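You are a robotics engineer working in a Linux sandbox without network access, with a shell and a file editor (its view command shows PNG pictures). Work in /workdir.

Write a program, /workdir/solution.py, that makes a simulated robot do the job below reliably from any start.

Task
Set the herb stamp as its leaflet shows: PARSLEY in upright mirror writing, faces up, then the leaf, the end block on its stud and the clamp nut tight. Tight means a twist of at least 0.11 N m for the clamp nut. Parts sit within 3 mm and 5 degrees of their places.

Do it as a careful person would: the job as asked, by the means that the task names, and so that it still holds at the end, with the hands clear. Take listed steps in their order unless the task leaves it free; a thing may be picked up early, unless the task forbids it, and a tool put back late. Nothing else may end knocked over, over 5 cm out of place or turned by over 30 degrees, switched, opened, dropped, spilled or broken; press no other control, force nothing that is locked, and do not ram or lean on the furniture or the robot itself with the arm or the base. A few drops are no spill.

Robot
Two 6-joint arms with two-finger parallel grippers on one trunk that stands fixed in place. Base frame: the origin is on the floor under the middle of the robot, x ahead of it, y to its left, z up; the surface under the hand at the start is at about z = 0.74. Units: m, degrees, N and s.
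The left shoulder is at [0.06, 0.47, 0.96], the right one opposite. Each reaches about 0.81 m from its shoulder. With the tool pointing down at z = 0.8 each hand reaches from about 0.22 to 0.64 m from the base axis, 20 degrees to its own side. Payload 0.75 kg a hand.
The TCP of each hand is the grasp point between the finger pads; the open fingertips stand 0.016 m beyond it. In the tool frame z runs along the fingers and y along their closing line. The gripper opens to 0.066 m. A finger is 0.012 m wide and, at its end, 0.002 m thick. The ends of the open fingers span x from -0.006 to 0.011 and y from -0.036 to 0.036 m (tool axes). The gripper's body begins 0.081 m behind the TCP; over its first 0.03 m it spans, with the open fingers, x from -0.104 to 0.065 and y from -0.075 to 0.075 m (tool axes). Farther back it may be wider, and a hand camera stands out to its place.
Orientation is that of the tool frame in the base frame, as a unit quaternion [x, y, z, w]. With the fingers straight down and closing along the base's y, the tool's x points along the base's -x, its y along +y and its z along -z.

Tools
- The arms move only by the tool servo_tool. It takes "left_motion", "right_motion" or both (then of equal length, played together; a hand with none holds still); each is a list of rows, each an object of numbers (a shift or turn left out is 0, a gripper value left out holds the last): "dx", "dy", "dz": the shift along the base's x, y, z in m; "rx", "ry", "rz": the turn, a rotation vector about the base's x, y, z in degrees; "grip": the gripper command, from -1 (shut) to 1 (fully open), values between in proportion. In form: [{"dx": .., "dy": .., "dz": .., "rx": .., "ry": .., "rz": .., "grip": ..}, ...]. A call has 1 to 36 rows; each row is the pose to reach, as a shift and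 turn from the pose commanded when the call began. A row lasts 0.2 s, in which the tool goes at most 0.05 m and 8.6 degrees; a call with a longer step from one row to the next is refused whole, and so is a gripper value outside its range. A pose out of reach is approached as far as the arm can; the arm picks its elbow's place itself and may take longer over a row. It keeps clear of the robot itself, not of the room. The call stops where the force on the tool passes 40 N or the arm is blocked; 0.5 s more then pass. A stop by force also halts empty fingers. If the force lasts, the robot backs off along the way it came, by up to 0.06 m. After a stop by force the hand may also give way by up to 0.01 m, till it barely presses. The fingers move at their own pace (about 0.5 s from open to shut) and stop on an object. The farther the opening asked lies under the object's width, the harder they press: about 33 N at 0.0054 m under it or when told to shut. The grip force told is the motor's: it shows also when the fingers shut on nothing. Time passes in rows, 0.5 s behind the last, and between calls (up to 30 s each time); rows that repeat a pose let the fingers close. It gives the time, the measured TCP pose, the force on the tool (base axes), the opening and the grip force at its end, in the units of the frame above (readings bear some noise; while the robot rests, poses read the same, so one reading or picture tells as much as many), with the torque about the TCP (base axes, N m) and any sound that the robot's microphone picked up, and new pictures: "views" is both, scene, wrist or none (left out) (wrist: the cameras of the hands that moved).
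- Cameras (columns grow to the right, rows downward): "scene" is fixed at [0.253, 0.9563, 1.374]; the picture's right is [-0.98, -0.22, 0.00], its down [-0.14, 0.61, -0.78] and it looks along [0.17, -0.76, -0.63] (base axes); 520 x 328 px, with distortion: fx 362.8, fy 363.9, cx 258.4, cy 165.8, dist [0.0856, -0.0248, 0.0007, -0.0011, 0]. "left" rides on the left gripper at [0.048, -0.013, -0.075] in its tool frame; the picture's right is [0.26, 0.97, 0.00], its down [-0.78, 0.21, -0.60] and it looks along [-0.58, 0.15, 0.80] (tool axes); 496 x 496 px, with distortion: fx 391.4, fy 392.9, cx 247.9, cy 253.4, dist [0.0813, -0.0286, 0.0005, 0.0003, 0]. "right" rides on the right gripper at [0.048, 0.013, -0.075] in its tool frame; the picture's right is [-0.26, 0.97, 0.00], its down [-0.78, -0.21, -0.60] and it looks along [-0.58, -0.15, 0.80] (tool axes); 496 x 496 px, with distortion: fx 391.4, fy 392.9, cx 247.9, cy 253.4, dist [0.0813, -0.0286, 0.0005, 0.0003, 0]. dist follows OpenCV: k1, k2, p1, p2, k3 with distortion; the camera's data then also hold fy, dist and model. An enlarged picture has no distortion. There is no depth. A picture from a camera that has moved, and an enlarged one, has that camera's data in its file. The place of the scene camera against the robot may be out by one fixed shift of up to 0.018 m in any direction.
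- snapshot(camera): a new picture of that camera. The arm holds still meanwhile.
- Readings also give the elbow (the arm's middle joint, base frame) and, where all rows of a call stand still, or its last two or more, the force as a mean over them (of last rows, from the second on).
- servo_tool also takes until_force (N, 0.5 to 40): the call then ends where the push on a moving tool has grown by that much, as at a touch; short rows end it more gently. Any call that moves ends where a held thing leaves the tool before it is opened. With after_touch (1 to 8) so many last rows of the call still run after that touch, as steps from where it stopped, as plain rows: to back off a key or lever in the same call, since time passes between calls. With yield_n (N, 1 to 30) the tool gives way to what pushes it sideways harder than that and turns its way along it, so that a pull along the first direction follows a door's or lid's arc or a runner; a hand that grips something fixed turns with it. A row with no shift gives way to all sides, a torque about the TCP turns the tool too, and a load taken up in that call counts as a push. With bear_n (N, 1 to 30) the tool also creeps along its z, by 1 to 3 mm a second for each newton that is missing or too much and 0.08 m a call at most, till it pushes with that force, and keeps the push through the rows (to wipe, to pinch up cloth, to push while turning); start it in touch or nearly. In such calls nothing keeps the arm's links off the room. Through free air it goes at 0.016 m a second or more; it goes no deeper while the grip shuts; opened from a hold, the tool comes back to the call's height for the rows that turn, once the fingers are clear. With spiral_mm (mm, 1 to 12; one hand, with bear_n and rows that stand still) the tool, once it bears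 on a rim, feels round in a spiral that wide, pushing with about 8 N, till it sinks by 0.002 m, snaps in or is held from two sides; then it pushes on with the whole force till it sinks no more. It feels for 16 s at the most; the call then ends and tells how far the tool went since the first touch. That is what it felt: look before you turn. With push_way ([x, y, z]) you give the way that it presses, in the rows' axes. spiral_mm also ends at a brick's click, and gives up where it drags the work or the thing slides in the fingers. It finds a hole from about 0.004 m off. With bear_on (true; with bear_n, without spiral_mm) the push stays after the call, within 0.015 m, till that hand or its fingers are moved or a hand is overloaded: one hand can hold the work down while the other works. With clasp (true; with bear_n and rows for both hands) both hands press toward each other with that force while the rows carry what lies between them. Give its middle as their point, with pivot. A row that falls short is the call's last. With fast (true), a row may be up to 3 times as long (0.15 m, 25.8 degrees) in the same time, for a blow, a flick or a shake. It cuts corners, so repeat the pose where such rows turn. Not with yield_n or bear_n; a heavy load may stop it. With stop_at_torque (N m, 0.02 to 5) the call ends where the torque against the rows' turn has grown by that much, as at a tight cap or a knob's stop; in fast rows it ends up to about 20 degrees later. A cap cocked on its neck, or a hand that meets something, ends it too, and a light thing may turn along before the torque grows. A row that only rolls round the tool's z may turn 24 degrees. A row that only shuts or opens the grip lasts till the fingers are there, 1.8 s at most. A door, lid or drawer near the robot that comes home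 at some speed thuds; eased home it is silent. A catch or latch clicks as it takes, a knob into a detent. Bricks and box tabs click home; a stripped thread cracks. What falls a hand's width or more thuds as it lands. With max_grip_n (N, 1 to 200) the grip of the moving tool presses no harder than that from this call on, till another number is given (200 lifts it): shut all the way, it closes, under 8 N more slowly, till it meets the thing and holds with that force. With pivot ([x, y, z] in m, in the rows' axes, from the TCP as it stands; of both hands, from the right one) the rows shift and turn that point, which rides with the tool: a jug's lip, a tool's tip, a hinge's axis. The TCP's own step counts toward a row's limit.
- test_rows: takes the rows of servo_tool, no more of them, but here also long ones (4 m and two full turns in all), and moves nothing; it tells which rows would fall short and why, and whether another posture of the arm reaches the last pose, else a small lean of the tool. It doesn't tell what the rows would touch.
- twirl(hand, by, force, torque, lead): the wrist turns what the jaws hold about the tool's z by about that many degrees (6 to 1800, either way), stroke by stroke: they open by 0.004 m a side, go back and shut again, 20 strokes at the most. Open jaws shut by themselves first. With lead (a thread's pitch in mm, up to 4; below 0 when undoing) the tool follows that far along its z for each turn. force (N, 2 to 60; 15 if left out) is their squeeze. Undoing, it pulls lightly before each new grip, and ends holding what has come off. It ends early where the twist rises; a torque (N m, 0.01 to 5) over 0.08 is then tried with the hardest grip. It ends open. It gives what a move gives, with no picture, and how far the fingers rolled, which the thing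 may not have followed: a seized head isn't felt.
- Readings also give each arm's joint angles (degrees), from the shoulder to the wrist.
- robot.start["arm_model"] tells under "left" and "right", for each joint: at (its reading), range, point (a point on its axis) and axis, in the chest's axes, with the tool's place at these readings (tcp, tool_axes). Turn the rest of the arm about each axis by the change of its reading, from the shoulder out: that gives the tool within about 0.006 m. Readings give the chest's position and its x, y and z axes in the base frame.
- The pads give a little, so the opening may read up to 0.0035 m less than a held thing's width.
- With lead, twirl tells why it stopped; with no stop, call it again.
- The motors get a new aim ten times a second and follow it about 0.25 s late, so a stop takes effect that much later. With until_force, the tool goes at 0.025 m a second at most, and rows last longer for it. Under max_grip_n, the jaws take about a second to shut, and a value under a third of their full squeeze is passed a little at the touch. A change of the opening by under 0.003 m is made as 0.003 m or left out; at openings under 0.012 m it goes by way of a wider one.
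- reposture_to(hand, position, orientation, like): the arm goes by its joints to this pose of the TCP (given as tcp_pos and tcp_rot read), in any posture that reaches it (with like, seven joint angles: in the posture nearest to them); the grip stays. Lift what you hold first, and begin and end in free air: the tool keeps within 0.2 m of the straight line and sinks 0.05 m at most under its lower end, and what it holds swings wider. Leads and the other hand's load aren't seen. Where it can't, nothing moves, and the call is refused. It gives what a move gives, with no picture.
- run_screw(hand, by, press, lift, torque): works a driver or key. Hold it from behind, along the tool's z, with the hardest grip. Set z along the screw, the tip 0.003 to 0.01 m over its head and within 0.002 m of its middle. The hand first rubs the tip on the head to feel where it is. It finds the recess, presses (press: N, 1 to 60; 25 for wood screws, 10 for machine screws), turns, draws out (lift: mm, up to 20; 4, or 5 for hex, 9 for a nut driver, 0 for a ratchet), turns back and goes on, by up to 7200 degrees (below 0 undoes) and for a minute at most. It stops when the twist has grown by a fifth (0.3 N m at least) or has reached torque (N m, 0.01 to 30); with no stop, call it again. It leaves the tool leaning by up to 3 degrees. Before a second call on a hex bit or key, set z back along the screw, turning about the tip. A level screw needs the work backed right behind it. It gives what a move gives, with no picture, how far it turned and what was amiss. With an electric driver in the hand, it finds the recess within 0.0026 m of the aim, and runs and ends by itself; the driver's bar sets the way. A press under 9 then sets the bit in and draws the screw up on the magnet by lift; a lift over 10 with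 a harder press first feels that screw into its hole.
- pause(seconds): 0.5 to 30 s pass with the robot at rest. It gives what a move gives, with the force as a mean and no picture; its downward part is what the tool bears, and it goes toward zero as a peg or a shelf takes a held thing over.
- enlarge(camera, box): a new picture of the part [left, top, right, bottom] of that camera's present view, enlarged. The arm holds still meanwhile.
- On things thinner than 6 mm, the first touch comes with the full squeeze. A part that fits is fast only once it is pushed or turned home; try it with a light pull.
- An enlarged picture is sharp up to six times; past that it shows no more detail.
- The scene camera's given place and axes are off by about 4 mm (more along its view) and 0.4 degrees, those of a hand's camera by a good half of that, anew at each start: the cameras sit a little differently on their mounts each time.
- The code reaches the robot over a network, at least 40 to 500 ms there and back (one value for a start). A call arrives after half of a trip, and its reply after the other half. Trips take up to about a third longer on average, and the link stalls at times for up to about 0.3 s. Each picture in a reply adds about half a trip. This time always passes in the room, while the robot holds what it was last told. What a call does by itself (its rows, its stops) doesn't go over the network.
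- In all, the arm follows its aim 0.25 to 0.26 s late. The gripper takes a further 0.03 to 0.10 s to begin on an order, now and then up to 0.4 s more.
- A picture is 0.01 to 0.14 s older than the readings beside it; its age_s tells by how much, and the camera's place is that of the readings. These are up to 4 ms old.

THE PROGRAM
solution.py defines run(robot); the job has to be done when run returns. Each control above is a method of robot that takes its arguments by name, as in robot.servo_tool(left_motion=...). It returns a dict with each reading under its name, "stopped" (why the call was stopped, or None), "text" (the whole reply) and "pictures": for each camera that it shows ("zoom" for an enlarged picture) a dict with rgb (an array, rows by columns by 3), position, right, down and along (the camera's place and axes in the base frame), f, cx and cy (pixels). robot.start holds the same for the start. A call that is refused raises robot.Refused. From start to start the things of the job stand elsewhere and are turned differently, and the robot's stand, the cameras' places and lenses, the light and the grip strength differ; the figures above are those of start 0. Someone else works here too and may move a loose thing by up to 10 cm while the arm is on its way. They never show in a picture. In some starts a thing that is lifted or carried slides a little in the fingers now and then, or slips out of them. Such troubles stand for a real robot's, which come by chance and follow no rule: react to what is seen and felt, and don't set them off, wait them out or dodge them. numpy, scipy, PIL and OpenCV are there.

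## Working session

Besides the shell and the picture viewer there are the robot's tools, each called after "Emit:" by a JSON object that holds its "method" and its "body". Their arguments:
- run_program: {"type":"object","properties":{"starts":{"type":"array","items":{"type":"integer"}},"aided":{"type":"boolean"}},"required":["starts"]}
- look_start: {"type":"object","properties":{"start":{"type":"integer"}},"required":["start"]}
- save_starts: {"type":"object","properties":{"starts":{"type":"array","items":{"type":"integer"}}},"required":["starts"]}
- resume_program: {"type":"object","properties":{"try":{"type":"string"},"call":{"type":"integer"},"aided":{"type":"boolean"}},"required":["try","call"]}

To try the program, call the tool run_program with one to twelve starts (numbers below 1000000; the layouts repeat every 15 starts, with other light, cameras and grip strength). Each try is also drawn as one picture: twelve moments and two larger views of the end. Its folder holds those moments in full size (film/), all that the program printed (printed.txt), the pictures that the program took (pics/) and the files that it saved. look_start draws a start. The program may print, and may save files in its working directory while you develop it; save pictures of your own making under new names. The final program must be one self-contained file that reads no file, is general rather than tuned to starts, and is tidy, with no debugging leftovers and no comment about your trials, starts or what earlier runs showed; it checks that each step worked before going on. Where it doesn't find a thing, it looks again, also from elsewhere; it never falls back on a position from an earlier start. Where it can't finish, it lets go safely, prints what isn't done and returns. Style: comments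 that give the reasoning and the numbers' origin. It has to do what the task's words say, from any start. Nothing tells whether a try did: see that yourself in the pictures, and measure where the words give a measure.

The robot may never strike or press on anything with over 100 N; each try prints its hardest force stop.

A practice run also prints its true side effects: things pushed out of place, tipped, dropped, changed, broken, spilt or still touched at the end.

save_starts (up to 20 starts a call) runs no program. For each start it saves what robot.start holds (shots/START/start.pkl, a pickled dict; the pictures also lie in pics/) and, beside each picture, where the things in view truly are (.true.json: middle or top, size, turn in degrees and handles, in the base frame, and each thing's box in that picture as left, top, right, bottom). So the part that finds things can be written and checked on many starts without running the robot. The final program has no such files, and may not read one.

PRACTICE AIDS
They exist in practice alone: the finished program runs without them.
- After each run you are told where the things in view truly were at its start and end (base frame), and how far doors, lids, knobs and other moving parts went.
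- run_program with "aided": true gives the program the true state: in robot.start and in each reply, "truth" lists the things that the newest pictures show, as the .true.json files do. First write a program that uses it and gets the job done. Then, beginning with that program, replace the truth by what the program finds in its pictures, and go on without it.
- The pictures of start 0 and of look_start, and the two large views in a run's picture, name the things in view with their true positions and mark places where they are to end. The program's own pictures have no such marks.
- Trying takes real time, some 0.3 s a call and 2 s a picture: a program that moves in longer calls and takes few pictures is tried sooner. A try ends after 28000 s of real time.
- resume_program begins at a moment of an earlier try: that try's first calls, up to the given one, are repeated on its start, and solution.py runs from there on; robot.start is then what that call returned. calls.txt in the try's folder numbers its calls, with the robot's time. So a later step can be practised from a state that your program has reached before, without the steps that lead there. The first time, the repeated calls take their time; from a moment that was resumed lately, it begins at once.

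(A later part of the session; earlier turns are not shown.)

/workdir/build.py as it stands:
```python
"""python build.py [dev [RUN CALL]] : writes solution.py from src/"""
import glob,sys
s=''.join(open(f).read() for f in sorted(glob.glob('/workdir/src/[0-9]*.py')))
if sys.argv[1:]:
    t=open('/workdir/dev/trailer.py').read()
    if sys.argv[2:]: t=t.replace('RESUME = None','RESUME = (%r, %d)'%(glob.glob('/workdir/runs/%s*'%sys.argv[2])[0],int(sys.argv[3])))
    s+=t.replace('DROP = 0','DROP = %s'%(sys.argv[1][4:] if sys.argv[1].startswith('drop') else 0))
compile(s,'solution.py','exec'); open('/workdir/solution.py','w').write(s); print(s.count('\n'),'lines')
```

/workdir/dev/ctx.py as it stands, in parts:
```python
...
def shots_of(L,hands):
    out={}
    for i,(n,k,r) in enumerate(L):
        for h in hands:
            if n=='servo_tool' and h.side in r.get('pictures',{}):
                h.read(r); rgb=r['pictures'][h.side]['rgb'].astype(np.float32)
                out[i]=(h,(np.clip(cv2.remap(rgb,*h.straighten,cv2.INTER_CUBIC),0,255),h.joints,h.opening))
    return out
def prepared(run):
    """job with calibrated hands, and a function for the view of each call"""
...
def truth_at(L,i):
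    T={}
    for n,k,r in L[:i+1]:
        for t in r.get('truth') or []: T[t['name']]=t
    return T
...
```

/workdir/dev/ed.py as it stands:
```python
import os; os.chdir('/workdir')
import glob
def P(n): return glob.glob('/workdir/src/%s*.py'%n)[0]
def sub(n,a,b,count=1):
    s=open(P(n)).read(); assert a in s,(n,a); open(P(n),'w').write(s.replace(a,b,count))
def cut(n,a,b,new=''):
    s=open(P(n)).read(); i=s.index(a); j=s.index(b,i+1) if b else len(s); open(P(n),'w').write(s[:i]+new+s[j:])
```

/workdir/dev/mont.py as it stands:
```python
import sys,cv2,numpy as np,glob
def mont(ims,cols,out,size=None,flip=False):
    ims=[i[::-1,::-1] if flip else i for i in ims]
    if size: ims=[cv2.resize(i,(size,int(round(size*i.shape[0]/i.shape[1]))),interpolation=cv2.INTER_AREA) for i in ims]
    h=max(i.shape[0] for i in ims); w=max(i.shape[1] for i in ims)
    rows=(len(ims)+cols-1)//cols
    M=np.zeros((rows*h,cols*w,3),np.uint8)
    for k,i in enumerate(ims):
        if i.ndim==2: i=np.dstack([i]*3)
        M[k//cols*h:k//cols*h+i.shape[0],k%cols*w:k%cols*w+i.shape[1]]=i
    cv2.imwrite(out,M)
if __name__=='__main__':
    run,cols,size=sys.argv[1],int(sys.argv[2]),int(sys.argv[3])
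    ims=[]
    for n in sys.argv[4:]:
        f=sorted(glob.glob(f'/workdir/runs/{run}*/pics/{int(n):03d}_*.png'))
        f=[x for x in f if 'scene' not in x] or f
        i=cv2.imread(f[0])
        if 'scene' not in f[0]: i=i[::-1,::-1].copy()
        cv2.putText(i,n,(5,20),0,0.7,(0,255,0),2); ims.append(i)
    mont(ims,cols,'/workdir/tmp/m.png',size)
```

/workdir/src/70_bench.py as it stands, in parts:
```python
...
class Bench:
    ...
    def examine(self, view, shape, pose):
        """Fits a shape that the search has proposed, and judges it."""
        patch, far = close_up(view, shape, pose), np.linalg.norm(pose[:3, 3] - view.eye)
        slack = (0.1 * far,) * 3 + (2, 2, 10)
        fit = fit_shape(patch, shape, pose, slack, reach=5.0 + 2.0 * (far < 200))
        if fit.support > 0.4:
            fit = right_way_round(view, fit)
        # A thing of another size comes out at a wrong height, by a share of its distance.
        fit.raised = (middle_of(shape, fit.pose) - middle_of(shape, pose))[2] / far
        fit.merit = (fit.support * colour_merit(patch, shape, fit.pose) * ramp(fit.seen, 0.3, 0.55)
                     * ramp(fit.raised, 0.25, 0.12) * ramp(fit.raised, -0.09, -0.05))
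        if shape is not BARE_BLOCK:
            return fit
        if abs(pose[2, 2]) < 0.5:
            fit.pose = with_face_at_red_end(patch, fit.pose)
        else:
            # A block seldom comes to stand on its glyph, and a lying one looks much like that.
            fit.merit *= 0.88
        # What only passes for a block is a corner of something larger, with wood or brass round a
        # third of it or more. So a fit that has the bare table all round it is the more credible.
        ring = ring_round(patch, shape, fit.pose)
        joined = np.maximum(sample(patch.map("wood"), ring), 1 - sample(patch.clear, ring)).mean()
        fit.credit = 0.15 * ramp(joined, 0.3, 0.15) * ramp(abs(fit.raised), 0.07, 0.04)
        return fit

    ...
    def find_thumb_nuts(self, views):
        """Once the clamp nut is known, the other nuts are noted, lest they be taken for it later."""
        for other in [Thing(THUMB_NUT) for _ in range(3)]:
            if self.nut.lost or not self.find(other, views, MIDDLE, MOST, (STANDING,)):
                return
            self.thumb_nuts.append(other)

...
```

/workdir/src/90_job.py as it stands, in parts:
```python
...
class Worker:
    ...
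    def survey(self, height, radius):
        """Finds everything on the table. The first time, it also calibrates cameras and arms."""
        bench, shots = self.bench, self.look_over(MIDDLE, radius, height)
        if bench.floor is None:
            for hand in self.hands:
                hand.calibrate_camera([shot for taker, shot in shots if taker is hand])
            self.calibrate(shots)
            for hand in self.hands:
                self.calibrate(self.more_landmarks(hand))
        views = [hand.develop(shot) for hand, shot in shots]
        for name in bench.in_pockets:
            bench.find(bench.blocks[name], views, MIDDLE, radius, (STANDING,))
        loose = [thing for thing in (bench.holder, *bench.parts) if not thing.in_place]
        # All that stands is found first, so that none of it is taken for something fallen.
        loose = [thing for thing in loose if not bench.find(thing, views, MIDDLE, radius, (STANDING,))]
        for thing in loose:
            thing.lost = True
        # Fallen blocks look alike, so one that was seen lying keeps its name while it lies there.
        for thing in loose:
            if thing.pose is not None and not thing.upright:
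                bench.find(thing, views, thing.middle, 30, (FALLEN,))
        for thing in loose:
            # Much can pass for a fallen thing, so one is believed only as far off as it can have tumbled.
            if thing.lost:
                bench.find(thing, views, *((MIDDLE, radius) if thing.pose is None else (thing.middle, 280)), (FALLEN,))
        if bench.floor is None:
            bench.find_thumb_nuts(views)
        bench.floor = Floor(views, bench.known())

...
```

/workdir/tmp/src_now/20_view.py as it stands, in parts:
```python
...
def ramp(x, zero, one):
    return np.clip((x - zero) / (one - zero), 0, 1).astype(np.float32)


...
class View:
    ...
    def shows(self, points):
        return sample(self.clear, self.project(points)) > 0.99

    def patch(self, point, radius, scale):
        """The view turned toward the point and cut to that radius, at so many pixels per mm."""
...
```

View /workdir/tmp/m.png

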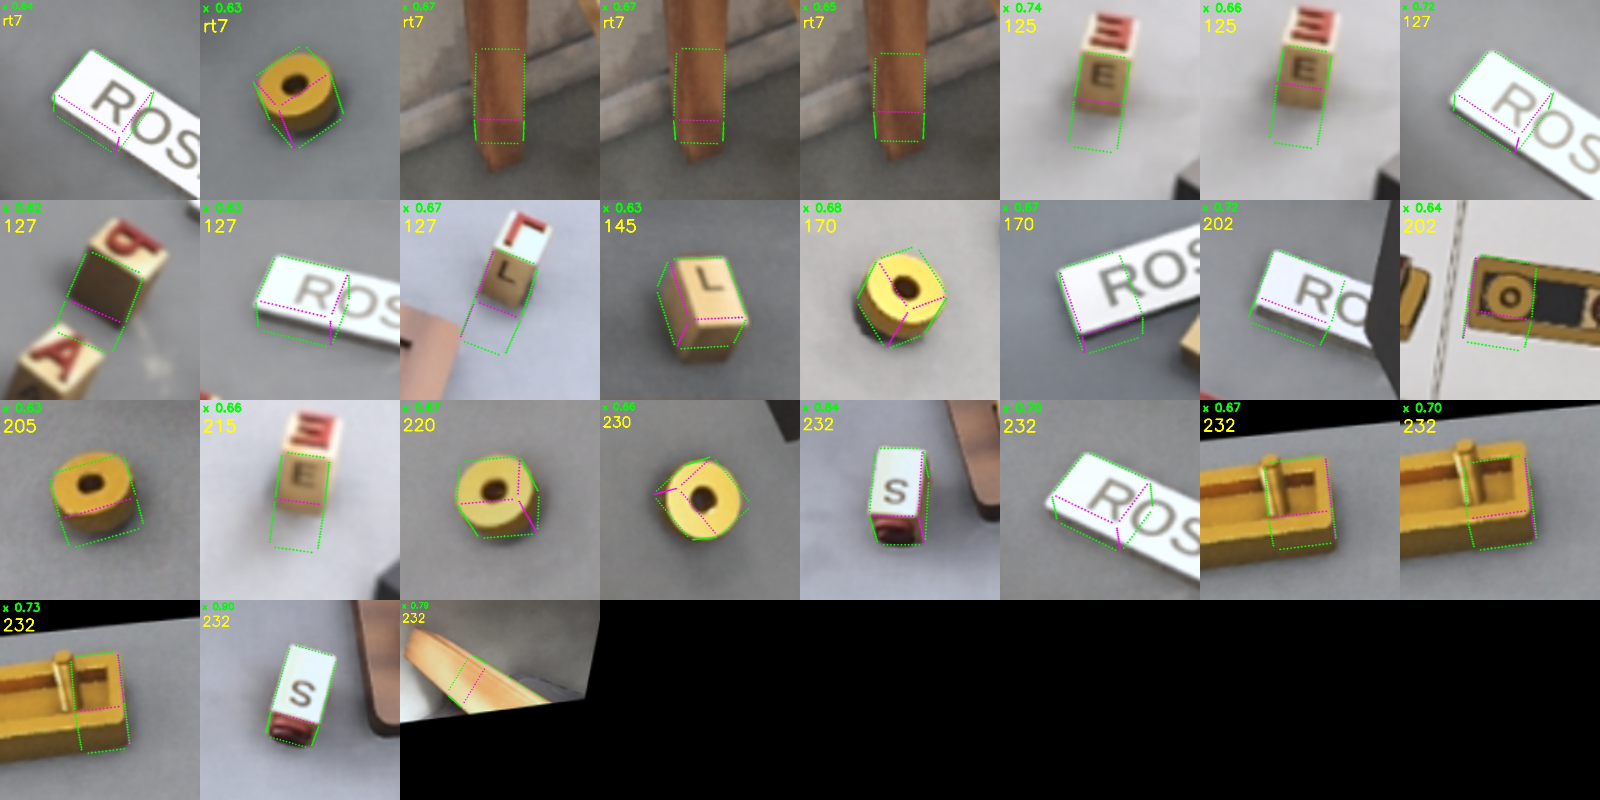

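```bash
cd /workdir; cat > dev/_e.py <<'E'
from ed import *
sub('70','''        # What only passes for a block is a corner of something larger, with wood or brass round a
        # third of it or more. So a fit that has the bare table all round it is the more credible.
''','''        # What passes for a block with a merit over 0.6 is a corner of something larger, with wood or
        # brass round a third of it or more. So such a fit is more credible if the table is all round it.
''')
sub('70','''ramp(abs(fit.raised), 0.07, 0.04)
''','''ramp(abs(fit.raised), 0.07, 0.04) * ramp(fit.merit, 0.55, 0.65)
''')
sub('90','''            thing.lost = True
        # Fallen blocks look alike''','''            thing.lost = True
        if bench.floor is None:
            bench.find_thumb_nuts(views)
        # Fallen blocks look alike''')
sub('90','''        if bench.floor is None:
            bench.find_thumb_nuts(views)
        bench.floor = Floor''','''        bench.floor = Floor''')
E
cd dev; python _e.py; cd ..; python build.py dev; grep -n "" runs/050_start231/trace.txt | grep -v "move\|track\|hold \|seen" | sed -n 25,110p | cut -c1-160
```

```text
2452 lines
44:  41 choose_setter
45:  41 bring_holder
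46:  41  ferry R (143)
47:  41   take R grasp(left w17 lean0 skew0 along0 cost0)
56:  51     grip 0 w16.0 f33 [399.4 57.0 769.4|y-145.1 l0.1]
57:  51   put_down left [280.0 68.0 740.0|-0.0 0.0 -50.0]
58:  52     STOP stopped in row 5 (left hand): the held thing left the tool; the commanded pose is now the measured one
60:  52 PRINT Trouble: stopped in row 5 (left hand): the held thing left the tool; the commanded pose is now the measured one
61:  52 recover
62:  53   grip 20 w20.1 f0 [378.0 54.5 829.6|y-144.5 l0.3]
63:  53  seek R
64:  53   PRINT Looking for the R
65:  53   look_over [378.3  54.7 816.4] 130 955.00
66:  54     renewed left [378.5 54.0 829.5|y-144.5 l0.4] 162.80
71:  65  found R [437.7 84.7 770.9|y-54.3 l0.0] true [440  87 755] y-54 t180
72:  65 bring_holder
73:  65  ferry R (143)
74:  65   take R grasp(left w17 lean50 skew0 along0 cost81)
81:  71     grip 0 w16.0 f33 [431.2 80.5 768.7|y34.9 l49.9]
82:  71   put_down left [378.6 197.4 751.0|-90.0 0.0 10.0]
87:  75    let_go left
89:  77      grip 35.00 w35.0 f0 [378.2 200.9 758.6|y-80.1 l40.5]
91:  78  take holder grasp(right w38 lean-10 skew0 along0 cost15)
99:  87    grip 0 w38.0 f33 [355.8 -43.4 761.8|y176.5 l10.1]
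101:  89  let_go right
103:  91    grip 56.00 w55.9 f0 [358.8 27.2 761.9|y-147.7 l9.4]
107:  93  seek R
108:  93   PRINT Looking for the R
109:  93   look_over [376.  213.6 752. ] 130 955.00
113: 100  found R [375.1 199.4 759.1|90.0 0.0 -169.0] true [379 215 751] y-169 t90
114: 100 inspect
118: 103 set_part P grasp(left w22 lean0 skew0 along0 cost0)
119: 103  take P grasp(left w22 lean0 skew0 along0 cost0)
126: 110    grip 0 w20.9 f33 [438.5 147.7 769.9|y98.5 l0.2]
127: 110  set_block P
128: 110   line_up [77.5 1.8 20.0|9.0 0.0 0.0] (2.50 1.20 2.00)
130: 113    watch_holder 8
136: 115     rel [77.7 1.8 20.1|9.1 -0.0 0.1]
137: 115    watch_holder 3
143: 117    rel [76.9 0.8 12.7|8.9 0.2 -0.1]
145: 118    rel [77.6 -1.3 7.6|-0.1 0.0 0.2]
148: 119    rel [77.6 -1.2 7.4|-0.2 -0.1 0.1]
150: 120    rel [84.1 -0.2 8.5|-0.1 0.2 0.2]
152: 121    rel [84.2 -0.2 8.5|-0.1 0.2 0.3]
154: 122    rel [84.3 -0.2 8.4|-0.1 -0.0 -0.2]
155: 122  let_go left
157: 124    grip 40.00 w39.9 f0 [287.3 -16.8 778.8|y-148.4 l1.2]
159: 125 inspect
164: 127   sits P True
165: 127 set_part A grasp(left w22 lean0 skew0 along0 cost0)
166: 127  take A grasp(left w22 lean0 skew0 along0 cost0)
173: 132    grip 0 w20.9 f33 [345.6 143.7 768.3|y153.8 l0.4]
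174: 132  set_block A
175: 132   line_up [60.5 1.8 20.0|9.0 0.0 0.0] (2.50 1.20 2.00)
177: 133    watch_holder 8
183: 135     rel [61.2 2.7 20.9|8.9 0.1 -0.2]
184: 135    watch_holder 3
192: 138    rel [61.5 1.9 14.6|9.2 -0.0 -0.0]
194: 139    rel [60.7 -0.9 8.3|0.2 0.1 -0.2]
197: 140    rel [60.9 -0.9 7.8|-0.0 0.1 -0.3]
199: 141    rel [68.6 -0.1 10.1|0.0 0.2 0.0]
201: 142    rel [68.2 -0.0 9.4|0.0 0.1 -0.1]
202: 142  let_go left
204: 144    grip 40.00 w39.9 f0 [302.1 -5.7 777.6|y-149.0 l1.0]
206: 145 inspect
211: 147   sits P True
213: 147   sits A True
214: 147 ferry R
215: 147  take R grasp(left w17 lean-35 skew0 along0 cost52)
224: 156    grip 0 w16.0 f33 [373.4 221.3 757.5|y100.7 l35.0]
225: 156  put_down left [376.0 228.0 740.0|-0.0 0.0 170.0]
230: 160   let_go left
232: 162     grip 35.00 w35.0 f0 [374.7 221.9 762.2|y80.1 l55.1]
234: 163  seek R
235: 163   PRINT Looking for the R
236: 163   look_over [375.6 227.9 755.5] 130 955.00
239: 169  found R [380.6 227.2 732.2|0.0 -0.0 171.3] true [379 230 755] y170 t0
240: 169 set_part R grasp(left w22 lean0 skew0 along0 cost0)
241: 169  take R grasp(left w22 lean0 skew0 along0 cost0)
248: 175    grip 0 w20.9 f33 [375.7 228.7 768.3|y170.1 l0.2]
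249: 175  set_block R
250: 175   line_up [43.5 1.8 20.0|9.0 0.0 0.0] (2.50 1.20 2.00)
252: 176    watch_holder 8
258: 178     rel [45.1 2.0 19.9|9.1 0.1 -0.2]
259: 178    watch_holder 3
266: 180    rel [44.9 1.6 14.0|9.1 0.1 -0.2]
```

Emit:
{"method": "run_program", "body": {"starts": [232,245,247,250,260,262,265,239], "aided": true}}

```text
start 232: the program ran to its end; ended at 1211 s after 436 calls; force stops 0; side effects: none; picture: runs/051_start232/film.png
truly, at the start (base frame, m): stamp holder middle [0.564, -0.29, 0.758], turned 82.0 degrees; letter e block middle [0.331, -0.143, 0.755], turned 56.0 degrees; letter s block middle [0.471, 0.164, 0.751], turned 70.0 degrees; letter a block middle [0.523, -0.143, 0.755], turned -93.0 degrees; letter p block middle [0.579, -0.133, 0.755], turned 1.0 degrees; leaf block middle [0.651, 0.208, 0.755], turned 134.0 degrees; letter y block middle [0.38, -0.125, 0.755], turned -43.0 degrees; letter r block middle [0.473, -0.216, 0.755], turned -145.0 degrees; letter l block middle [0.449, -0.077, 0.755], turned -6.0 degrees; end block middle [0.429, -0.374, 0.748], turned 29.0 degrees; clamp nut middle [0.436, -0.308, 0.746], turned 119.0 degrees; thumb nut middle [0.444, -0.52, 0.747], turned -90.0 degrees; thumb nut middle [0.514, -0.51, 0.747], turned -90.0 degrees; press screw middle [0.619, -0.51, 0.776], turned -90.0 degrees; screw holder middle [0.619, -0.51, 0.757], turned -90.0 degrees; herb marker middle [0.659, -0.215, 0.743], turned -86.0 degrees
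truly, at the end (base frame, m): stamp holder middle [0.567, -0.369, 0.758], turned 82.0 degrees; letter e block middle [0.567, -0.37, 0.763], turned 82.0 degrees; letter s block middle [0.571, -0.336, 0.763], turned 82.0 degrees; letter a block middle [0.576, -0.303, 0.763], turned 82.0 degrees; letter p block middle [0.578, -0.286, 0.763], turned 82.0 degrees; leaf block middle [0.562, -0.404, 0.763], turned 82.0 degrees; letter y block middle [0.565, -0.387, 0.763], turned 82.0 degrees; letter r block middle [0.574, -0.32, 0.763], turned 82.0 degrees; letter l block middle [0.569, -0.353, 0.763], turned 82.0 degrees; end block middle [0.558, -0.439, 0.756], turned 82.0 degrees; clamp nut middle [0.556, -0.452, 0.77], turned -174.0 degrees; bridge bar middle [0.439, -0.655, 0.746], turned -87.0 degrees; thumb nut middle [0.444, -0.52, 0.747], turned -90.0 degrees; thumb nut middle [0.514, -0.51, 0.747], turned -90.0 degrees; press screw middle [0.619, -0.51, 0.776], turned -90.0 degrees; clover die middle [0.459, -0.89, 0.747], turned -90.0 degrees
The stamp is set, and the clamp nut took a twist of 0.25 N m.
calls 437 sim 1210 real 719 cpu 122

start 245: the program ran to its end; ended at 1407 s after 421 calls; force stops 0; side effects: none; picture: runs/051_start245/film.png
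truly, at the start (base frame, m): stamp holder middle [0.545, -0.002, 0.758], turned -95.0 degrees; letter e block middle [0.343, 0.355, 0.755], turned -5.0 degrees; letter s block middle [0.333, 0.13, 0.755], turned -160.0 degrees; letter a block middle [0.681, 0.263, 0.755], turned -127.0 degrees; letter p block middle [0.518, 0.226, 0.755], turned -151.0 degrees; leaf block middle [0.447, 0.036, 0.755], turned 129.0 degrees; letter y block middle [0.347, 0.178, 0.755], turned 163.0 degrees; letter r block middle [0.417, 0.351, 0.755], turned 3.0 degrees; letter l block middle [0.581, 0.153, 0.748], turned 35.0 degrees; end block middle [0.395, 0.293, 0.748], turned -35.0 degrees; clamp nut middle [0.487, -0.136, 0.746], turned -166.0 degrees; letter t block middle [0.539, 0.329, 0.763], turned -90.0 degrees; letter f block middle [0.487, 0.413, 0.763], turned -90.0 degrees; letter board middle [0.539, 0.35, 0.746], turned -90.0 degrees; thumb nut middle [0.444, -0.22, 0.747], turned -90.0 degrees; letter v block middle [0.591, 0.287, 0.763], turned -90.0 degrees
truly, at the end (base frame, m): stamp holder middle [0.447, 0.135, 0.758], turned -108.0 degrees; letter a block middle [0.681, 0.263, 0.755], turned -127.0 degrees; letter p block middle [0.433, 0.077, 0.762], turned 166.0 degrees; leaf block middle [0.339, 0.018, 0.755], turned 99.0 degrees; letter l block middle [0.581, 0.153, 0.748], turned 35.0 degrees; clamp nut middle [0.487, -0.136, 0.746], turned -166.0 degrees; clover die middle [0.459, -0.59, 0.747], turned -90.0 degrees; ribbon die middle [0.449, -0.51, 0.747], turned -90.0 degrees; square die middle [0.464, -0.67, 0.747], turned -90.0 degrees; piston middle [0.541, -0.555, 0.753], turned -90.0 degrees; bridge bar middle [0.439, -0.355, 0.746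], turned -87.0 degrees; clay slug middle [0.629, -0.615, 0.767], turned -90.0 degrees; extruder barrel middle [0.629, -0.52, 0.78], turned -90.0 degrees; letter board middle [0.542, 0.349, 0.746], turned -89.0 degrees
Not done, as the P is nowhere to be seen. Still to be set: P, A, R, S, L, E, Y, leaf, end block, clamp nut
calls 422 sim 1407 real 1262 cpu 647

start 247: the program ran to its end; ended at 1252 s after 506 calls; force stops 0; side effects: none; picture: runs/051_start247/film.png
truly, at the start (base frame, m): stamp holder middle [0.564, -0.29, 0.758], turned 82.0 degrees; letter e block middle [0.331, -0.143, 0.755], turned 56.0 degrees; letter s block middle [0.471, 0.164, 0.751], turned 70.0 degrees; letter a block middle [0.523, -0.143, 0.755], turned -93.0 degrees; letter p block middle [0.579, -0.133, 0.755], turned 1.0 degrees; leaf block middle [0.651, 0.208, 0.755], turned 134.0 degrees; letter y block middle [0.38, -0.125, 0.755], turned -43.0 degrees; letter r block middle [0.473, -0.216, 0.755], turned -145.0 degrees; letter l block middle [0.449, -0.077, 0.755], turned -6.0 degrees; end block middle [0.429, -0.374, 0.748], turned 29.0 degrees; clamp nut middle [0.436, -0.308, 0.746], turned 119.0 degrees; thumb nut middle [0.444, -0.52, 0.747], turned -90.0 degrees; thumb nut middle [0.514, -0.51, 0.747], turned -90.0 degrees; letter f block middle [0.487, 0.113, 0.763], turned -90.0 degrees; press screw middle [0.619, -0.51, 0.776], turned -90.0 degrees; herb marker middle [0.659, -0.215, 0.743], turned -86.0 degrees
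truly, at the end (base frame, m): stamp holder middle [0.543, -0.297, 0.758], turned 90.0 degrees; letter e block middle [0.543, -0.298, 0.763], turned 90.0 degrees; letter s block middle [0.543, -0.264, 0.763], turned 90.0 degrees; letter a block middle [0.542, -0.23, 0.763], turned 90.0 degrees; letter p block middle [0.542, -0.213, 0.763], turned 90.0 degrees; leaf block middle [0.543, -0.332, 0.763], turned 90.0 degrees; letter y block middle [0.543, -0.315, 0.763], turned 90.0 degrees; letter r block middle [0.543, -0.247, 0.763], turned 90.0 degrees; letter l block middle [0.543, -0.281, 0.763], turned 90.0 degrees; end block middle [0.543, -0.368, 0.756], turned 90.0 degrees; clamp nut middle [0.543, -0.38, 0.77], turned -163.0 degrees; bridge bar middle [0.439, -0.655, 0.746], turned -87.0 degrees; thumb nut middle [0.444, -0.52, 0.747], turned -90.0 degrees; thumb nut middle [0.514, -0.51, 0.747], turned -90.0 degrees; ribbon die middle [0.449, -0.81, 0.747], turned -90.0 degrees; press screw middle [0.619, -0.51, 0.776], turned -90.0 degrees
The stamp is set, and the clamp nut took a twist of 0.20 N m.
calls 507 sim 1251 real 745 cpu 121

start 250: the program ran to its end; ended at 1451 s after 509 calls; force stops 0; side effects: none; picture: runs/051_start250/film.png
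truly, at the start (base frame, m): stamp holder middle [0.488, -0.074, 0.758], turned -111.0 degrees; letter e block middle [0.583, 0.059, 0.755], turned -146.0 degrees; letter s block middle [0.684, 0.329, 0.755], turned 134.0 degrees; letter a block middle [0.455, 0.059, 0.755], turned -130.0 degrees; letter p block middle [0.51, 0.098, 0.755], turned 87.0 degrees; leaf block middle [0.62, 0.437, 0.755], turned 81.0 degrees; letter y block middle [0.344, 0.015, 0.755], turned -140.0 degrees; letter r block middle [0.657, 0.24, 0.755], turned -44.0 degrees; letter l block middle [0.656, 0.188, 0.751], turned -85.0 degrees; end block middle [0.348, 0.27, 0.748], turned -163.0 degrees; clamp nut middle [0.396, 0.079, 0.746], turned -176.0 degrees; letter f block middle [0.487, 0.313, 0.763], turned -90.0 degrees; letter t block middle [0.539, 0.229, 0.763], turned -90.0 degrees; letter board middle [0.539, 0.25, 0.746], turned -90.0 degrees; letter b block middle [0.591, 0.271, 0.763], turned -90.0 degrees; letter v block middle [0.591, 0.187, 0.763], turned -90.0 degrees
truly, at the end (base frame, m): stamp holder middle [0.358, 0.037, 0.758], turned -145.0 degrees; letter e block middle [0.359, 0.037, 0.763], turned -145.0 degrees; letter s block middle [0.331, 0.017, 0.763], turned -145.0 degrees; letter a block middle [0.303, -0.002, 0.763], turned -145.0 degrees; letter p block middle [0.289, -0.012, 0.763], turned -145.0 degrees; leaf block middle [0.387, 0.057, 0.763], turned -144.0 degrees; letter y block middle [0.372, 0.047, 0.763], turned -145.0 degrees; letter r block middle [0.317, 0.008, 0.763], turned -145.0 degrees; letter l block middle [0.345, 0.027, 0.763], turned -145.0 degrees; end block middle [0.416, 0.077, 0.756], turned -146.0 degrees; clamp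 nut middle [0.426, 0.084, 0.77], turned 43.0 degrees; ribbon die middle [0.449, -0.61, 0.747], turned -90.0 degrees; clover die middle [0.459, -0.69, 0.747], turned -90.0 degrees; bridge bar middle [0.439, -0.455, 0.746], turned -87.0 degrees; square die middle [0.464, -0.77, 0.747], turned -90.0 degrees; piston middle [0.541, -0.655, 0.753], turned -90.0 degrees
The stamp is set, and the clamp nut took a twist of 0.19 N m.
calls 510 sim 1450 real 829 cpu 156

start 260: the program ran to its end; ended at 1067 s after 424 calls; force stops 0; side effects: none; picture: runs/051_start260/film.png
truly, at the start (base frame, m): stamp holder middle [0.545, -0.002, 0.758], turned -95.0 degrees; letter e block middle [0.343, 0.355, 0.755], turned -5.0 degrees; letter s block middle [0.333, 0.13, 0.755], turned -160.0 degrees; letter a block middle [0.681, 0.263, 0.755], turned -127.0 degrees; letter p block middle [0.518, 0.226, 0.755], turned -151.0 degrees; leaf block middle [0.447, 0.036, 0.755], turned 129.0 degrees; letter y block middle [0.347, 0.178, 0.755], turned 163.0 degrees; letter r block middle [0.417, 0.351, 0.755], turned 3.0 degrees; letter l block middle [0.581, 0.153, 0.748], turned 35.0 degrees; end block middle [0.395, 0.293, 0.748], turned -36.0 degrees; clamp nut middle [0.487, -0.136, 0.746], turned -166.0 degrees; thumb nut middle [0.444, -0.22, 0.747], turned -90.0 degrees; thumb nut middle [0.514, -0.21, 0.747], turned -90.0 degrees; letter t block middle [0.539, 0.329, 0.763], turned -90.0 degrees; letter f block middle [0.487, 0.413, 0.763], turned -90.0 degrees; letter v block middle [0.591, 0.287, 0.763], turned -90.0 degrees
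truly, at the end (base frame, m): stamp holder middle [0.456, 0.125, 0.758], turned -109.0 degrees; letter e block middle [0.457, 0.126, 0.763], turned -109.0 degrees; letter s block middle [0.445, 0.094, 0.763], turned -109.0 degrees; letter a block middle [0.434, 0.061, 0.763], turned -109.0 degrees; letter p block middle [0.429, 0.045, 0.763], turned -109.0 degrees; leaf block middle [0.468, 0.158, 0.763], turned -110.0 degrees; letter y block middle [0.462, 0.142, 0.763], turned -109.0 degrees; letter r block middle [0.44, 0.077, 0.763], turned -109.0 degrees; letter l block middle [0.451, 0.11, 0.763], turned -109.0 degrees; end block middle [0.479, 0.192, 0.756], turned -109.0 degrees; clamp nut middle [0.483, 0.204, 0.77], turned 71.0 degrees; clover die middle [0.459, -0.59, 0.747], turned -90.0 degrees; ribbon die middle [0.449, -0.51, 0.747], turned -90.0 degrees; square die middle [0.464, -0.67, 0.747], turned -90.0 degrees; piston middle [0.541, -0.555, 0.753], turned -90.0 degrees; letter f block middle [0.487, 0.413, 0.763], turned -90.0 degrees
The stamp is set, and the clamp nut took a twist of 0.26 N m.
calls 425 sim 1066 real 697 cpu 126

start 262: the program ran to its end; ended at 1319 s after 463 calls; force stops 0; side effects: none; picture: runs/051_start262/film.png
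truly, at the start (base frame, m): stamp holder middle [0.564, -0.29, 0.758], turned 82.0 degrees; letter e block middle [0.331, -0.143, 0.755], turned 56.0 degrees; letter s block middle [0.471, 0.164, 0.751], turned 70.0 degrees; letter a block middle [0.523, -0.143, 0.755], turned -93.0 degrees; letter p block middle [0.579, -0.133, 0.755], turned 1.0 degrees; leaf block middle [0.651, 0.208, 0.755], turned 134.0 degrees; letter y block middle [0.38, -0.125, 0.755], turned -43.0 degrees; letter r block middle [0.473, -0.216, 0.755], turned -145.0 degrees; letter l block middle [0.449, -0.077, 0.755], turned -6.0 degrees; end block middle [0.429, -0.374, 0.748], turned 29.0 degrees; clamp nut middle [0.436, -0.308, 0.746], turned 119.0 degrees; thumb nut middle [0.444, -0.52, 0.747], turned -90.0 degrees; thumb nut middle [0.514, -0.51, 0.747], turned -90.0 degrees; press screw middle [0.619, -0.51, 0.776], turned -90.0 degrees; screw holder middle [0.619, -0.51, 0.757], turned -90.0 degrees; herb marker middle [0.659, -0.215, 0.743], turned -86.0 degrees
truly, at the end (base frame, m): stamp holder middle [0.54, -0.342, 0.758], turned 81.0 degrees; letter e block middle [0.541, -0.342, 0.763], turned 81.0 degrees; letter s block middle [0.545, -0.309, 0.763], turned 81.0 degrees; letter a block middle [0.551, -0.275, 0.763], turned 81.0 degrees; letter p block middle [0.553, -0.258, 0.763], turned 81.0 degrees; leaf block middle [0.535, -0.376, 0.763], turned 81.0 degrees; letter y block middle [0.538, -0.359, 0.763], turned 81.0 degrees; letter r block middle [0.548, -0.292, 0.763], turned 81.0 degrees; letter l block middle [0.543, -0.326, 0.763], turned 81.0 degrees; end block middle [0.53, -0.412, 0.756], turned 81.0 degrees; clamp nut middle [0.528, -0.424,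 0.77], turned -175.0 degrees; bridge bar middle [0.439, -0.655, 0.746], turned -87.0 degrees; thumb nut middle [0.444, -0.52, 0.747], turned -90.0 degrees; thumb nut middle [0.514, -0.51, 0.747], turned -90.0 degrees; press screw middle [0.619, -0.51, 0.776], turned -90.0 degrees; clover die middle [0.459, -0.89, 0.747], turned -90.0 degrees
The stamp is set, and the clamp nut took a twist of 0.28 N m.
calls 464 sim 1318 real 779 cpu 143

start 265: the program ran to its end; ended at 1218 s after 494 calls; force stops 0; side effects: none; picture: runs/051_start265/film.png
truly, at the start (base frame, m): stamp holder middle [0.488, -0.074, 0.758], turned -111.0 degrees; letter e block middle [0.583, 0.059, 0.755], turned -146.0 degrees; letter s block middle [0.684, 0.329, 0.755], turned 134.0 degrees; letter a block middle [0.455, 0.059, 0.755], turned -130.0 degrees; letter p block middle [0.51, 0.098, 0.755], turned 87.0 degrees; leaf block middle [0.62, 0.437, 0.755], turned 81.0 degrees; letter y block middle [0.344, 0.015, 0.755], turned -140.0 degrees; letter r block middle [0.657, 0.24, 0.755], turned -44.0 degrees; letter l block middle [0.656, 0.188, 0.751], turned -85.0 degrees; end block middle [0.348, 0.27, 0.748], turned -163.0 degrees; clamp nut middle [0.396, 0.079, 0.746], turned -176.0 degrees; letter f block middle [0.487, 0.313, 0.763], turned -90.0 degrees; letter t block middle [0.539, 0.229, 0.763], turned -90.0 degrees; letter board middle [0.539, 0.25, 0.746], turned -90.0 degrees; letter v block middle [0.591, 0.187, 0.763], turned -90.0 degrees; letter b block middle [0.591, 0.271, 0.763], turned -90.0 degrees
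truly, at the end (base frame, m): stamp holder middle [0.367, 0.03, 0.758], turned -146.0 degrees; letter e block middle [0.368, 0.031, 0.763], turned -146.0 degrees; letter s block middle [0.339, 0.012, 0.763], turned -146.0 degrees; letter a block middle [0.311, -0.008, 0.763], turned -146.0 degrees; letter p block middle [0.297, -0.017, 0.763], turned -146.0 degrees; leaf block middle [0.396, 0.049, 0.763], turned -146.0 degrees; letter y block middle [0.382, 0.04, 0.763], turned -146.0 degrees; letter r block middle [0.325, 0.002, 0.763], turned -146.0 degrees; letter l block middle [0.354, 0.021, 0.763], turned -146.0 degrees; end block middle [0.426, 0.069, 0.756], turned -147.0 degrees; clamp nut middle [0.436, 0.076, 0.77], turned 23.0 degrees; ribbon die middle [0.449, -0.61, 0.747], turned -90.0 degrees; clover die middle [0.459, -0.69, 0.747], turned -90.0 degrees; square die middle [0.464, -0.77, 0.747], turned -90.0 degrees; piston middle [0.541, -0.655, 0.753], turned -90.0 degrees; extruder barrel middle [0.629, -0.62, 0.78], turned -90.0 degrees
The stamp is set, and the clamp nut took a twist of 0.28 N m.
calls 495 sim 1218 real 760 cpu 138

start 239: the program ran to its end; ended at 971 s after 410 calls; force stops 0; side effects: none; picture: runs/051_start239/film.png
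truly, at the start (base frame, m): stamp holder middle [0.385, 0.156, 0.758], turned 12.0 degrees; letter e block middle [0.388, 0.281, 0.755], turned -21.0 degrees; letter s block middle [0.355, 0.364, 0.755], turned -32.0 degrees; letter a block middle [0.669, 0.466, 0.755], turned 136.0 degrees; letter p block middle [0.632, 0.22, 0.755], turned 3.0 degrees; leaf block middle [0.402, 0.001, 0.755], turned -46.0 degrees; letter y block middle [0.598, 0.116, 0.755], turned -146.0 degrees; letter r block middle [0.295, 0.294, 0.755], turned -87.0 degrees; letter l block middle [0.558, 0.042, 0.755], turned 83.0 degrees; end block middle [0.464, 0.036, 0.748], turned 73.0 degrees; clamp nut middle [0.437, -0.074, 0.746], turned 36.0 degrees; letter f block middle [0.487, 0.413, 0.763], turned -90.0 degrees; thumb nut middle [0.444, -0.22, 0.747], turned -90.0 degrees; letter t block middle [0.539, 0.329, 0.763], turned -90.0 degrees; thumb nut middle [0.514, -0.21, 0.747], turned -90.0 degrees; letter board middle [0.539, 0.35, 0.746], turned -90.0 degrees
truly, at the end (base frame, m): stamp holder middle [0.385, 0.156, 0.758], turned 12.0 degrees; letter e block middle [0.385, 0.156, 0.763], turned 12.0 degrees; letter s block middle [0.418, 0.163, 0.763], turned 12.0 degrees; letter a block middle [0.451, 0.17, 0.763], turned 12.0 degrees; letter p block middle [0.468, 0.174, 0.763], turned 12.0 degrees; leaf block middle [0.351, 0.149, 0.763], turned 12.0 degrees; letter y block middle [0.368, 0.153, 0.763], turned 12.0 degrees; letter r block middle [0.435, 0.167, 0.763], turned 12.0 degrees; letter l block middle [0.401, 0.16, 0.763], turned 12.0 degrees; end block middle [0.316, 0.142, 0.756], turned 11.0 degrees; clamp nut middle [0.304, 0.139, 0.77], turned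 34.0 degrees; clover die middle [0.459, -0.59, 0.747], turned -90.0 degrees; square die middle [0.464, -0.67, 0.747], turned -90.0 degrees; letter f block middle [0.487, 0.413, 0.763], turned -90.0 degrees; piston middle [0.541, -0.555, 0.753], turned -90.0 degrees; bridge bar middle [0.439, -0.355, 0.746], turned -87.0 degrees
The stamp is set, and the clamp nut took a twist of 0.21 N m.
calls 411 sim 971 real 618 cpu 97
```

```bash
cd /workdir; mkdir -p snap; cp -r src snap/src_051; grep -v "move\|  hold \|seen\|rel " runs/051_start245/trace.txt | sed -n 14,130p | cut -c1-170
```

```text
  44  holder [549.9  -1.1 751.7] y-95 up1.0 true [545  -2 758] y-95 t0
  44  P [523.5 227.5 754.2] y-151 up1.0 true [518 226 755] y-151 t0
  44  A [687.6 265.1 754.5] y-127 up1.0 true [681 263 755] y-127 t0
  44  R [422.4 352.3 752. ] y4 up1.0 true [417 351 755] y3 t0
  44  S [339.3 131.  753.5] y-158 up1.0 true [333 130 755] y-160 t0
  44  L [589.6 154.1 743.9] y-131 up-0.0 true [581 153 748] y35 t90
  44  E [347.2 357.3 753.3] y-5 up1.0 true [343 355 755] y-5 t0
  44  Y [353.5 178.8 752.8] y162 up1.0 true [347 178 755] y163 t0
  44  leaf [452.8  37.2 755.2] y128 up1.0 true [447  36 755] y129 t0
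  44  end block [400.3 295.  748.6] y-36 up1.0 true [395 293 748] y-35 t0
  44  clamp nut [ 493.6 -136.5  744.6] y0 up1.0 true [ 487 -136  746] y-166 t0
  44 choose_setter
  44 bring_holder
  44  ferry leaf (143)
  44   take leaf grasp(left w22 lean5 skew0 along0 cost8)
  52     grip 0 w21.0 f29 [450.5 38.7 770.4|y-51.0 l4.7]
  52   put_down left [344.0 20.0 740.0|0.0 0.0 100.0]
  55    let_go left
  57      grip 40.00 w39.9 f0 [344.1 21.2 770.5|y-80.2 l5.3]
  59  take holder grasp(right w38 lean40 skew0 along60 cost60)
  68    grip 0 w37.8 f29 [542.3 -67.6 761.5|y85.2 l40.0]
  70  let_go right
  72    grip 56.00 w55.9 f0 [429.3 72.8 762.4|y72.0 l40.0]
  74 inspect
  75   renewed right [418.9 39.8 805.1|y72.3 l40.1] 215.80
  81 set_part P grasp(left w22 lean0 skew0 along0 cost0)
  81  take P grasp(left w22 lean0 skew0 along0 cost0)
  86    grip 0 w21.0 f29 [523.7 230.3 770.6|y-151.6 l0.3]
  86  set_block P
  86   line_up [77.5 1.8 20.0|9.0 0.0 0.0] (2.50 1.20 2.00)
  87     STOP stopped in row 19 (left hand): the held thing left the tool; the commanded pose is now the measured one
  87 PRINT Trouble: stopped in row 19 (left hand): the held thing left the tool; the commanded pose is now the measured one
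  87 recover
  88   grip 20 w19.9 f0 [427.0 65.1 833.8|y-107.9 l9.0]
  88  seek P
  88   PRINT Looking for the P
  88   look_over [429.2  64.6 819.7] 130 955.00
  89     renewed left [426.5 66.0 833.5|y-107.9 l8.7] 251.30
  95   look_over [429.2  64.6 819.7] 200 980.00
 103  found P [422.2 69.7 783.7|-79.6 -61.2 -26.9] true [433  78 762] y166 t90
 103 inspect
 106 ferry P
 106  take P grasp(left w22 lean-30 skew0 along0 cost45)
 109 PRINT Trouble: the P is not where it was
 109 recover
 109  seek P
 109   PRINT Looking for the P
 109   look_over [426.8  83.8 785. ] 130 955.00
 114   look_over [426.8  83.8 785. ] 200 980.00
 122  found P [462.2 231.4 771.8|162.3 -90.0 0.0] true [433  78 762] y166 t90
 122 inspect
 125 ferry P
 125  take P grasp(left w22 lean-25 skew0 along0 cost64)
 130 PRINT Trouble: the P is not where it was
 130 recover
 131   grip 53.70 w53.6 f0 [490.2 218.7 775.1|y-18.0 l24.8]
 132  seek P
 132   PRINT Looking for the P
 132   look_over [485.5 221.1 767.3] 130 955.00
 136   look_over [485.5 221.1 767.3] 200 980.00
 144  found P [574.3 270.3 777.5|90.0 0.0 90.1] true [433  78 762] y166 t90
 144 inspect
 147 ferry P
 147  take P grasp(left w17 lean0 skew18 along0 cost54)
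 150 PRINT Trouble: the P is not where it was
 150 recover
 150  seek P
 150   PRINT Looking for the P
 150   look_over [589.1 270.3 777.5] 130 955.00
 153   look_over [589.1 270.3 777.5] 200 980.00
 159  found P [614.6 186.3 740.9|y167.6 l66.9] true [433  78 762] y166 t90
 159 inspect
 162 ferry P
 162  take P grasp(left w22 lean-25 skew0 along0 cost444)
 165 PRINT Trouble: the P lies otherwise than it seemed to
 165 recover
 166   grip 53.70 w53.6 f0 [601.6 189.9 797.9|y176.2 l25.2]
 167 inspect
 169 ferry P
 169  take P grasp(left w22 lean30 skew9 along0 cost102)
 173 PRINT Trouble: the P is not where it was
 173 recover
 174   grip 56.60 w56.7 f0 [620.6 191.4 766.0|y-80.4 l29.9]
 175  seek P
 175   PRINT Looking for the P
 175   look_over [621.4 186.4 753.4] 130 955.00
 180   look_over [621.4 186.4 753.4] 200 980.00
 184  found P [626.4 201.5 739.0|89.7 -90.0 0.0] true [433  78 762] y166 t90
 184 inspect
 187 ferry P
 187  take P grasp(left w22 lean30 skew18 along0 cost502)
 189 PRINT Trouble: the P is not where it was
 189 recover
 189  seek P
 189   PRINT Looking for the P
 189   look_over [626.4 186.6 739. ] 130 955.00
 194  found P [576.4 271.3 772.7|90.0 0.0 89.8] true [433  78 762] y166 t90
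 194 inspect
 197 ferry P
 197  take P grasp(left w17 lean20 skew0 along0 cost177)
 202 PRINT Trouble: the P is not where it was
 202 recover
 203   grip 48.90 w48.7 f0 [584.2 265.4 791.6|y-0.6 l20.8]
 204  seek P
 204   PRINT Looking for the P
 204   look_over [586.8 272.  769.9] 130 955.00
 209   look_over [586.8 272.  769.9] 200 980.00
 215  found P [615.0 186.1 740.0|y167.0 l66.8] true [433  78 762] y166 t90
 215 inspect
 218 ferry P
 218  take P grasp(left w22 lean25 skew0 along0 cost451)
 221 PRINT Trouble: the P is not where it was
 221 recover
 222   grip 53.90 w53.8 f0 [601.4 190.1 798.4|y-4.3 l24.8]
 223  seek P
 223   PRINT Looking for the P
 223   look_over [628.7 186.5 734.1] 130 955.00
```

```bash
cd /workdir/dev; cat > t245.py <<'E'
from ctx import *
job,L,first,V=prepared('051_start245')
T=truth_at(L,110); say(T['letter p block'],T['stamp holder'])
p=np.array([437,80,762.])
S=shots_of(L,job.hands); ims=[]
for i in sorted(S):
    if not 88<i<130: continue
    v=V(i)
    if not v.shows(p[None]).all(): continue
    pt=v.patch(p,45,4.4); im=np.clip(pt.rgb[::-1,::-1,::-1],0,255).astype(np.uint8).copy(); cv2.putText(im,'%d d%d'%(i,np.linalg.norm(v.eye-p)),(4,30),0,0.9,(0,0,255),2); ims.append(im)
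ims+=[ims[0]*0]*(-len(ims)%4)
cv2.imwrite('/workdir/tmp/m.png',np.vstack([np.hstack(ims[k:k+4]) for k in range(0,len(ims),4)]))
E
OMP_NUM_THREADS=1 timeout 400 python t245.py
```

```text
{'name': 'letter p block', 'centre': [0.433, 0.078, 0.762], 'size': [0.017, 0.022, 0.03], 'yaw': 166.0, 'tilt': 90, 'foot_top_z': [0.748, 0.775]} {'name': 'stamp holder', 'centre': [0.447, 0.136, 0.758], 'size': [0.206, 0.038, 0.035], 'yaw': -108.0, 'tilt': 0, 'foot_top_z': [0.74, 0.775]}
```

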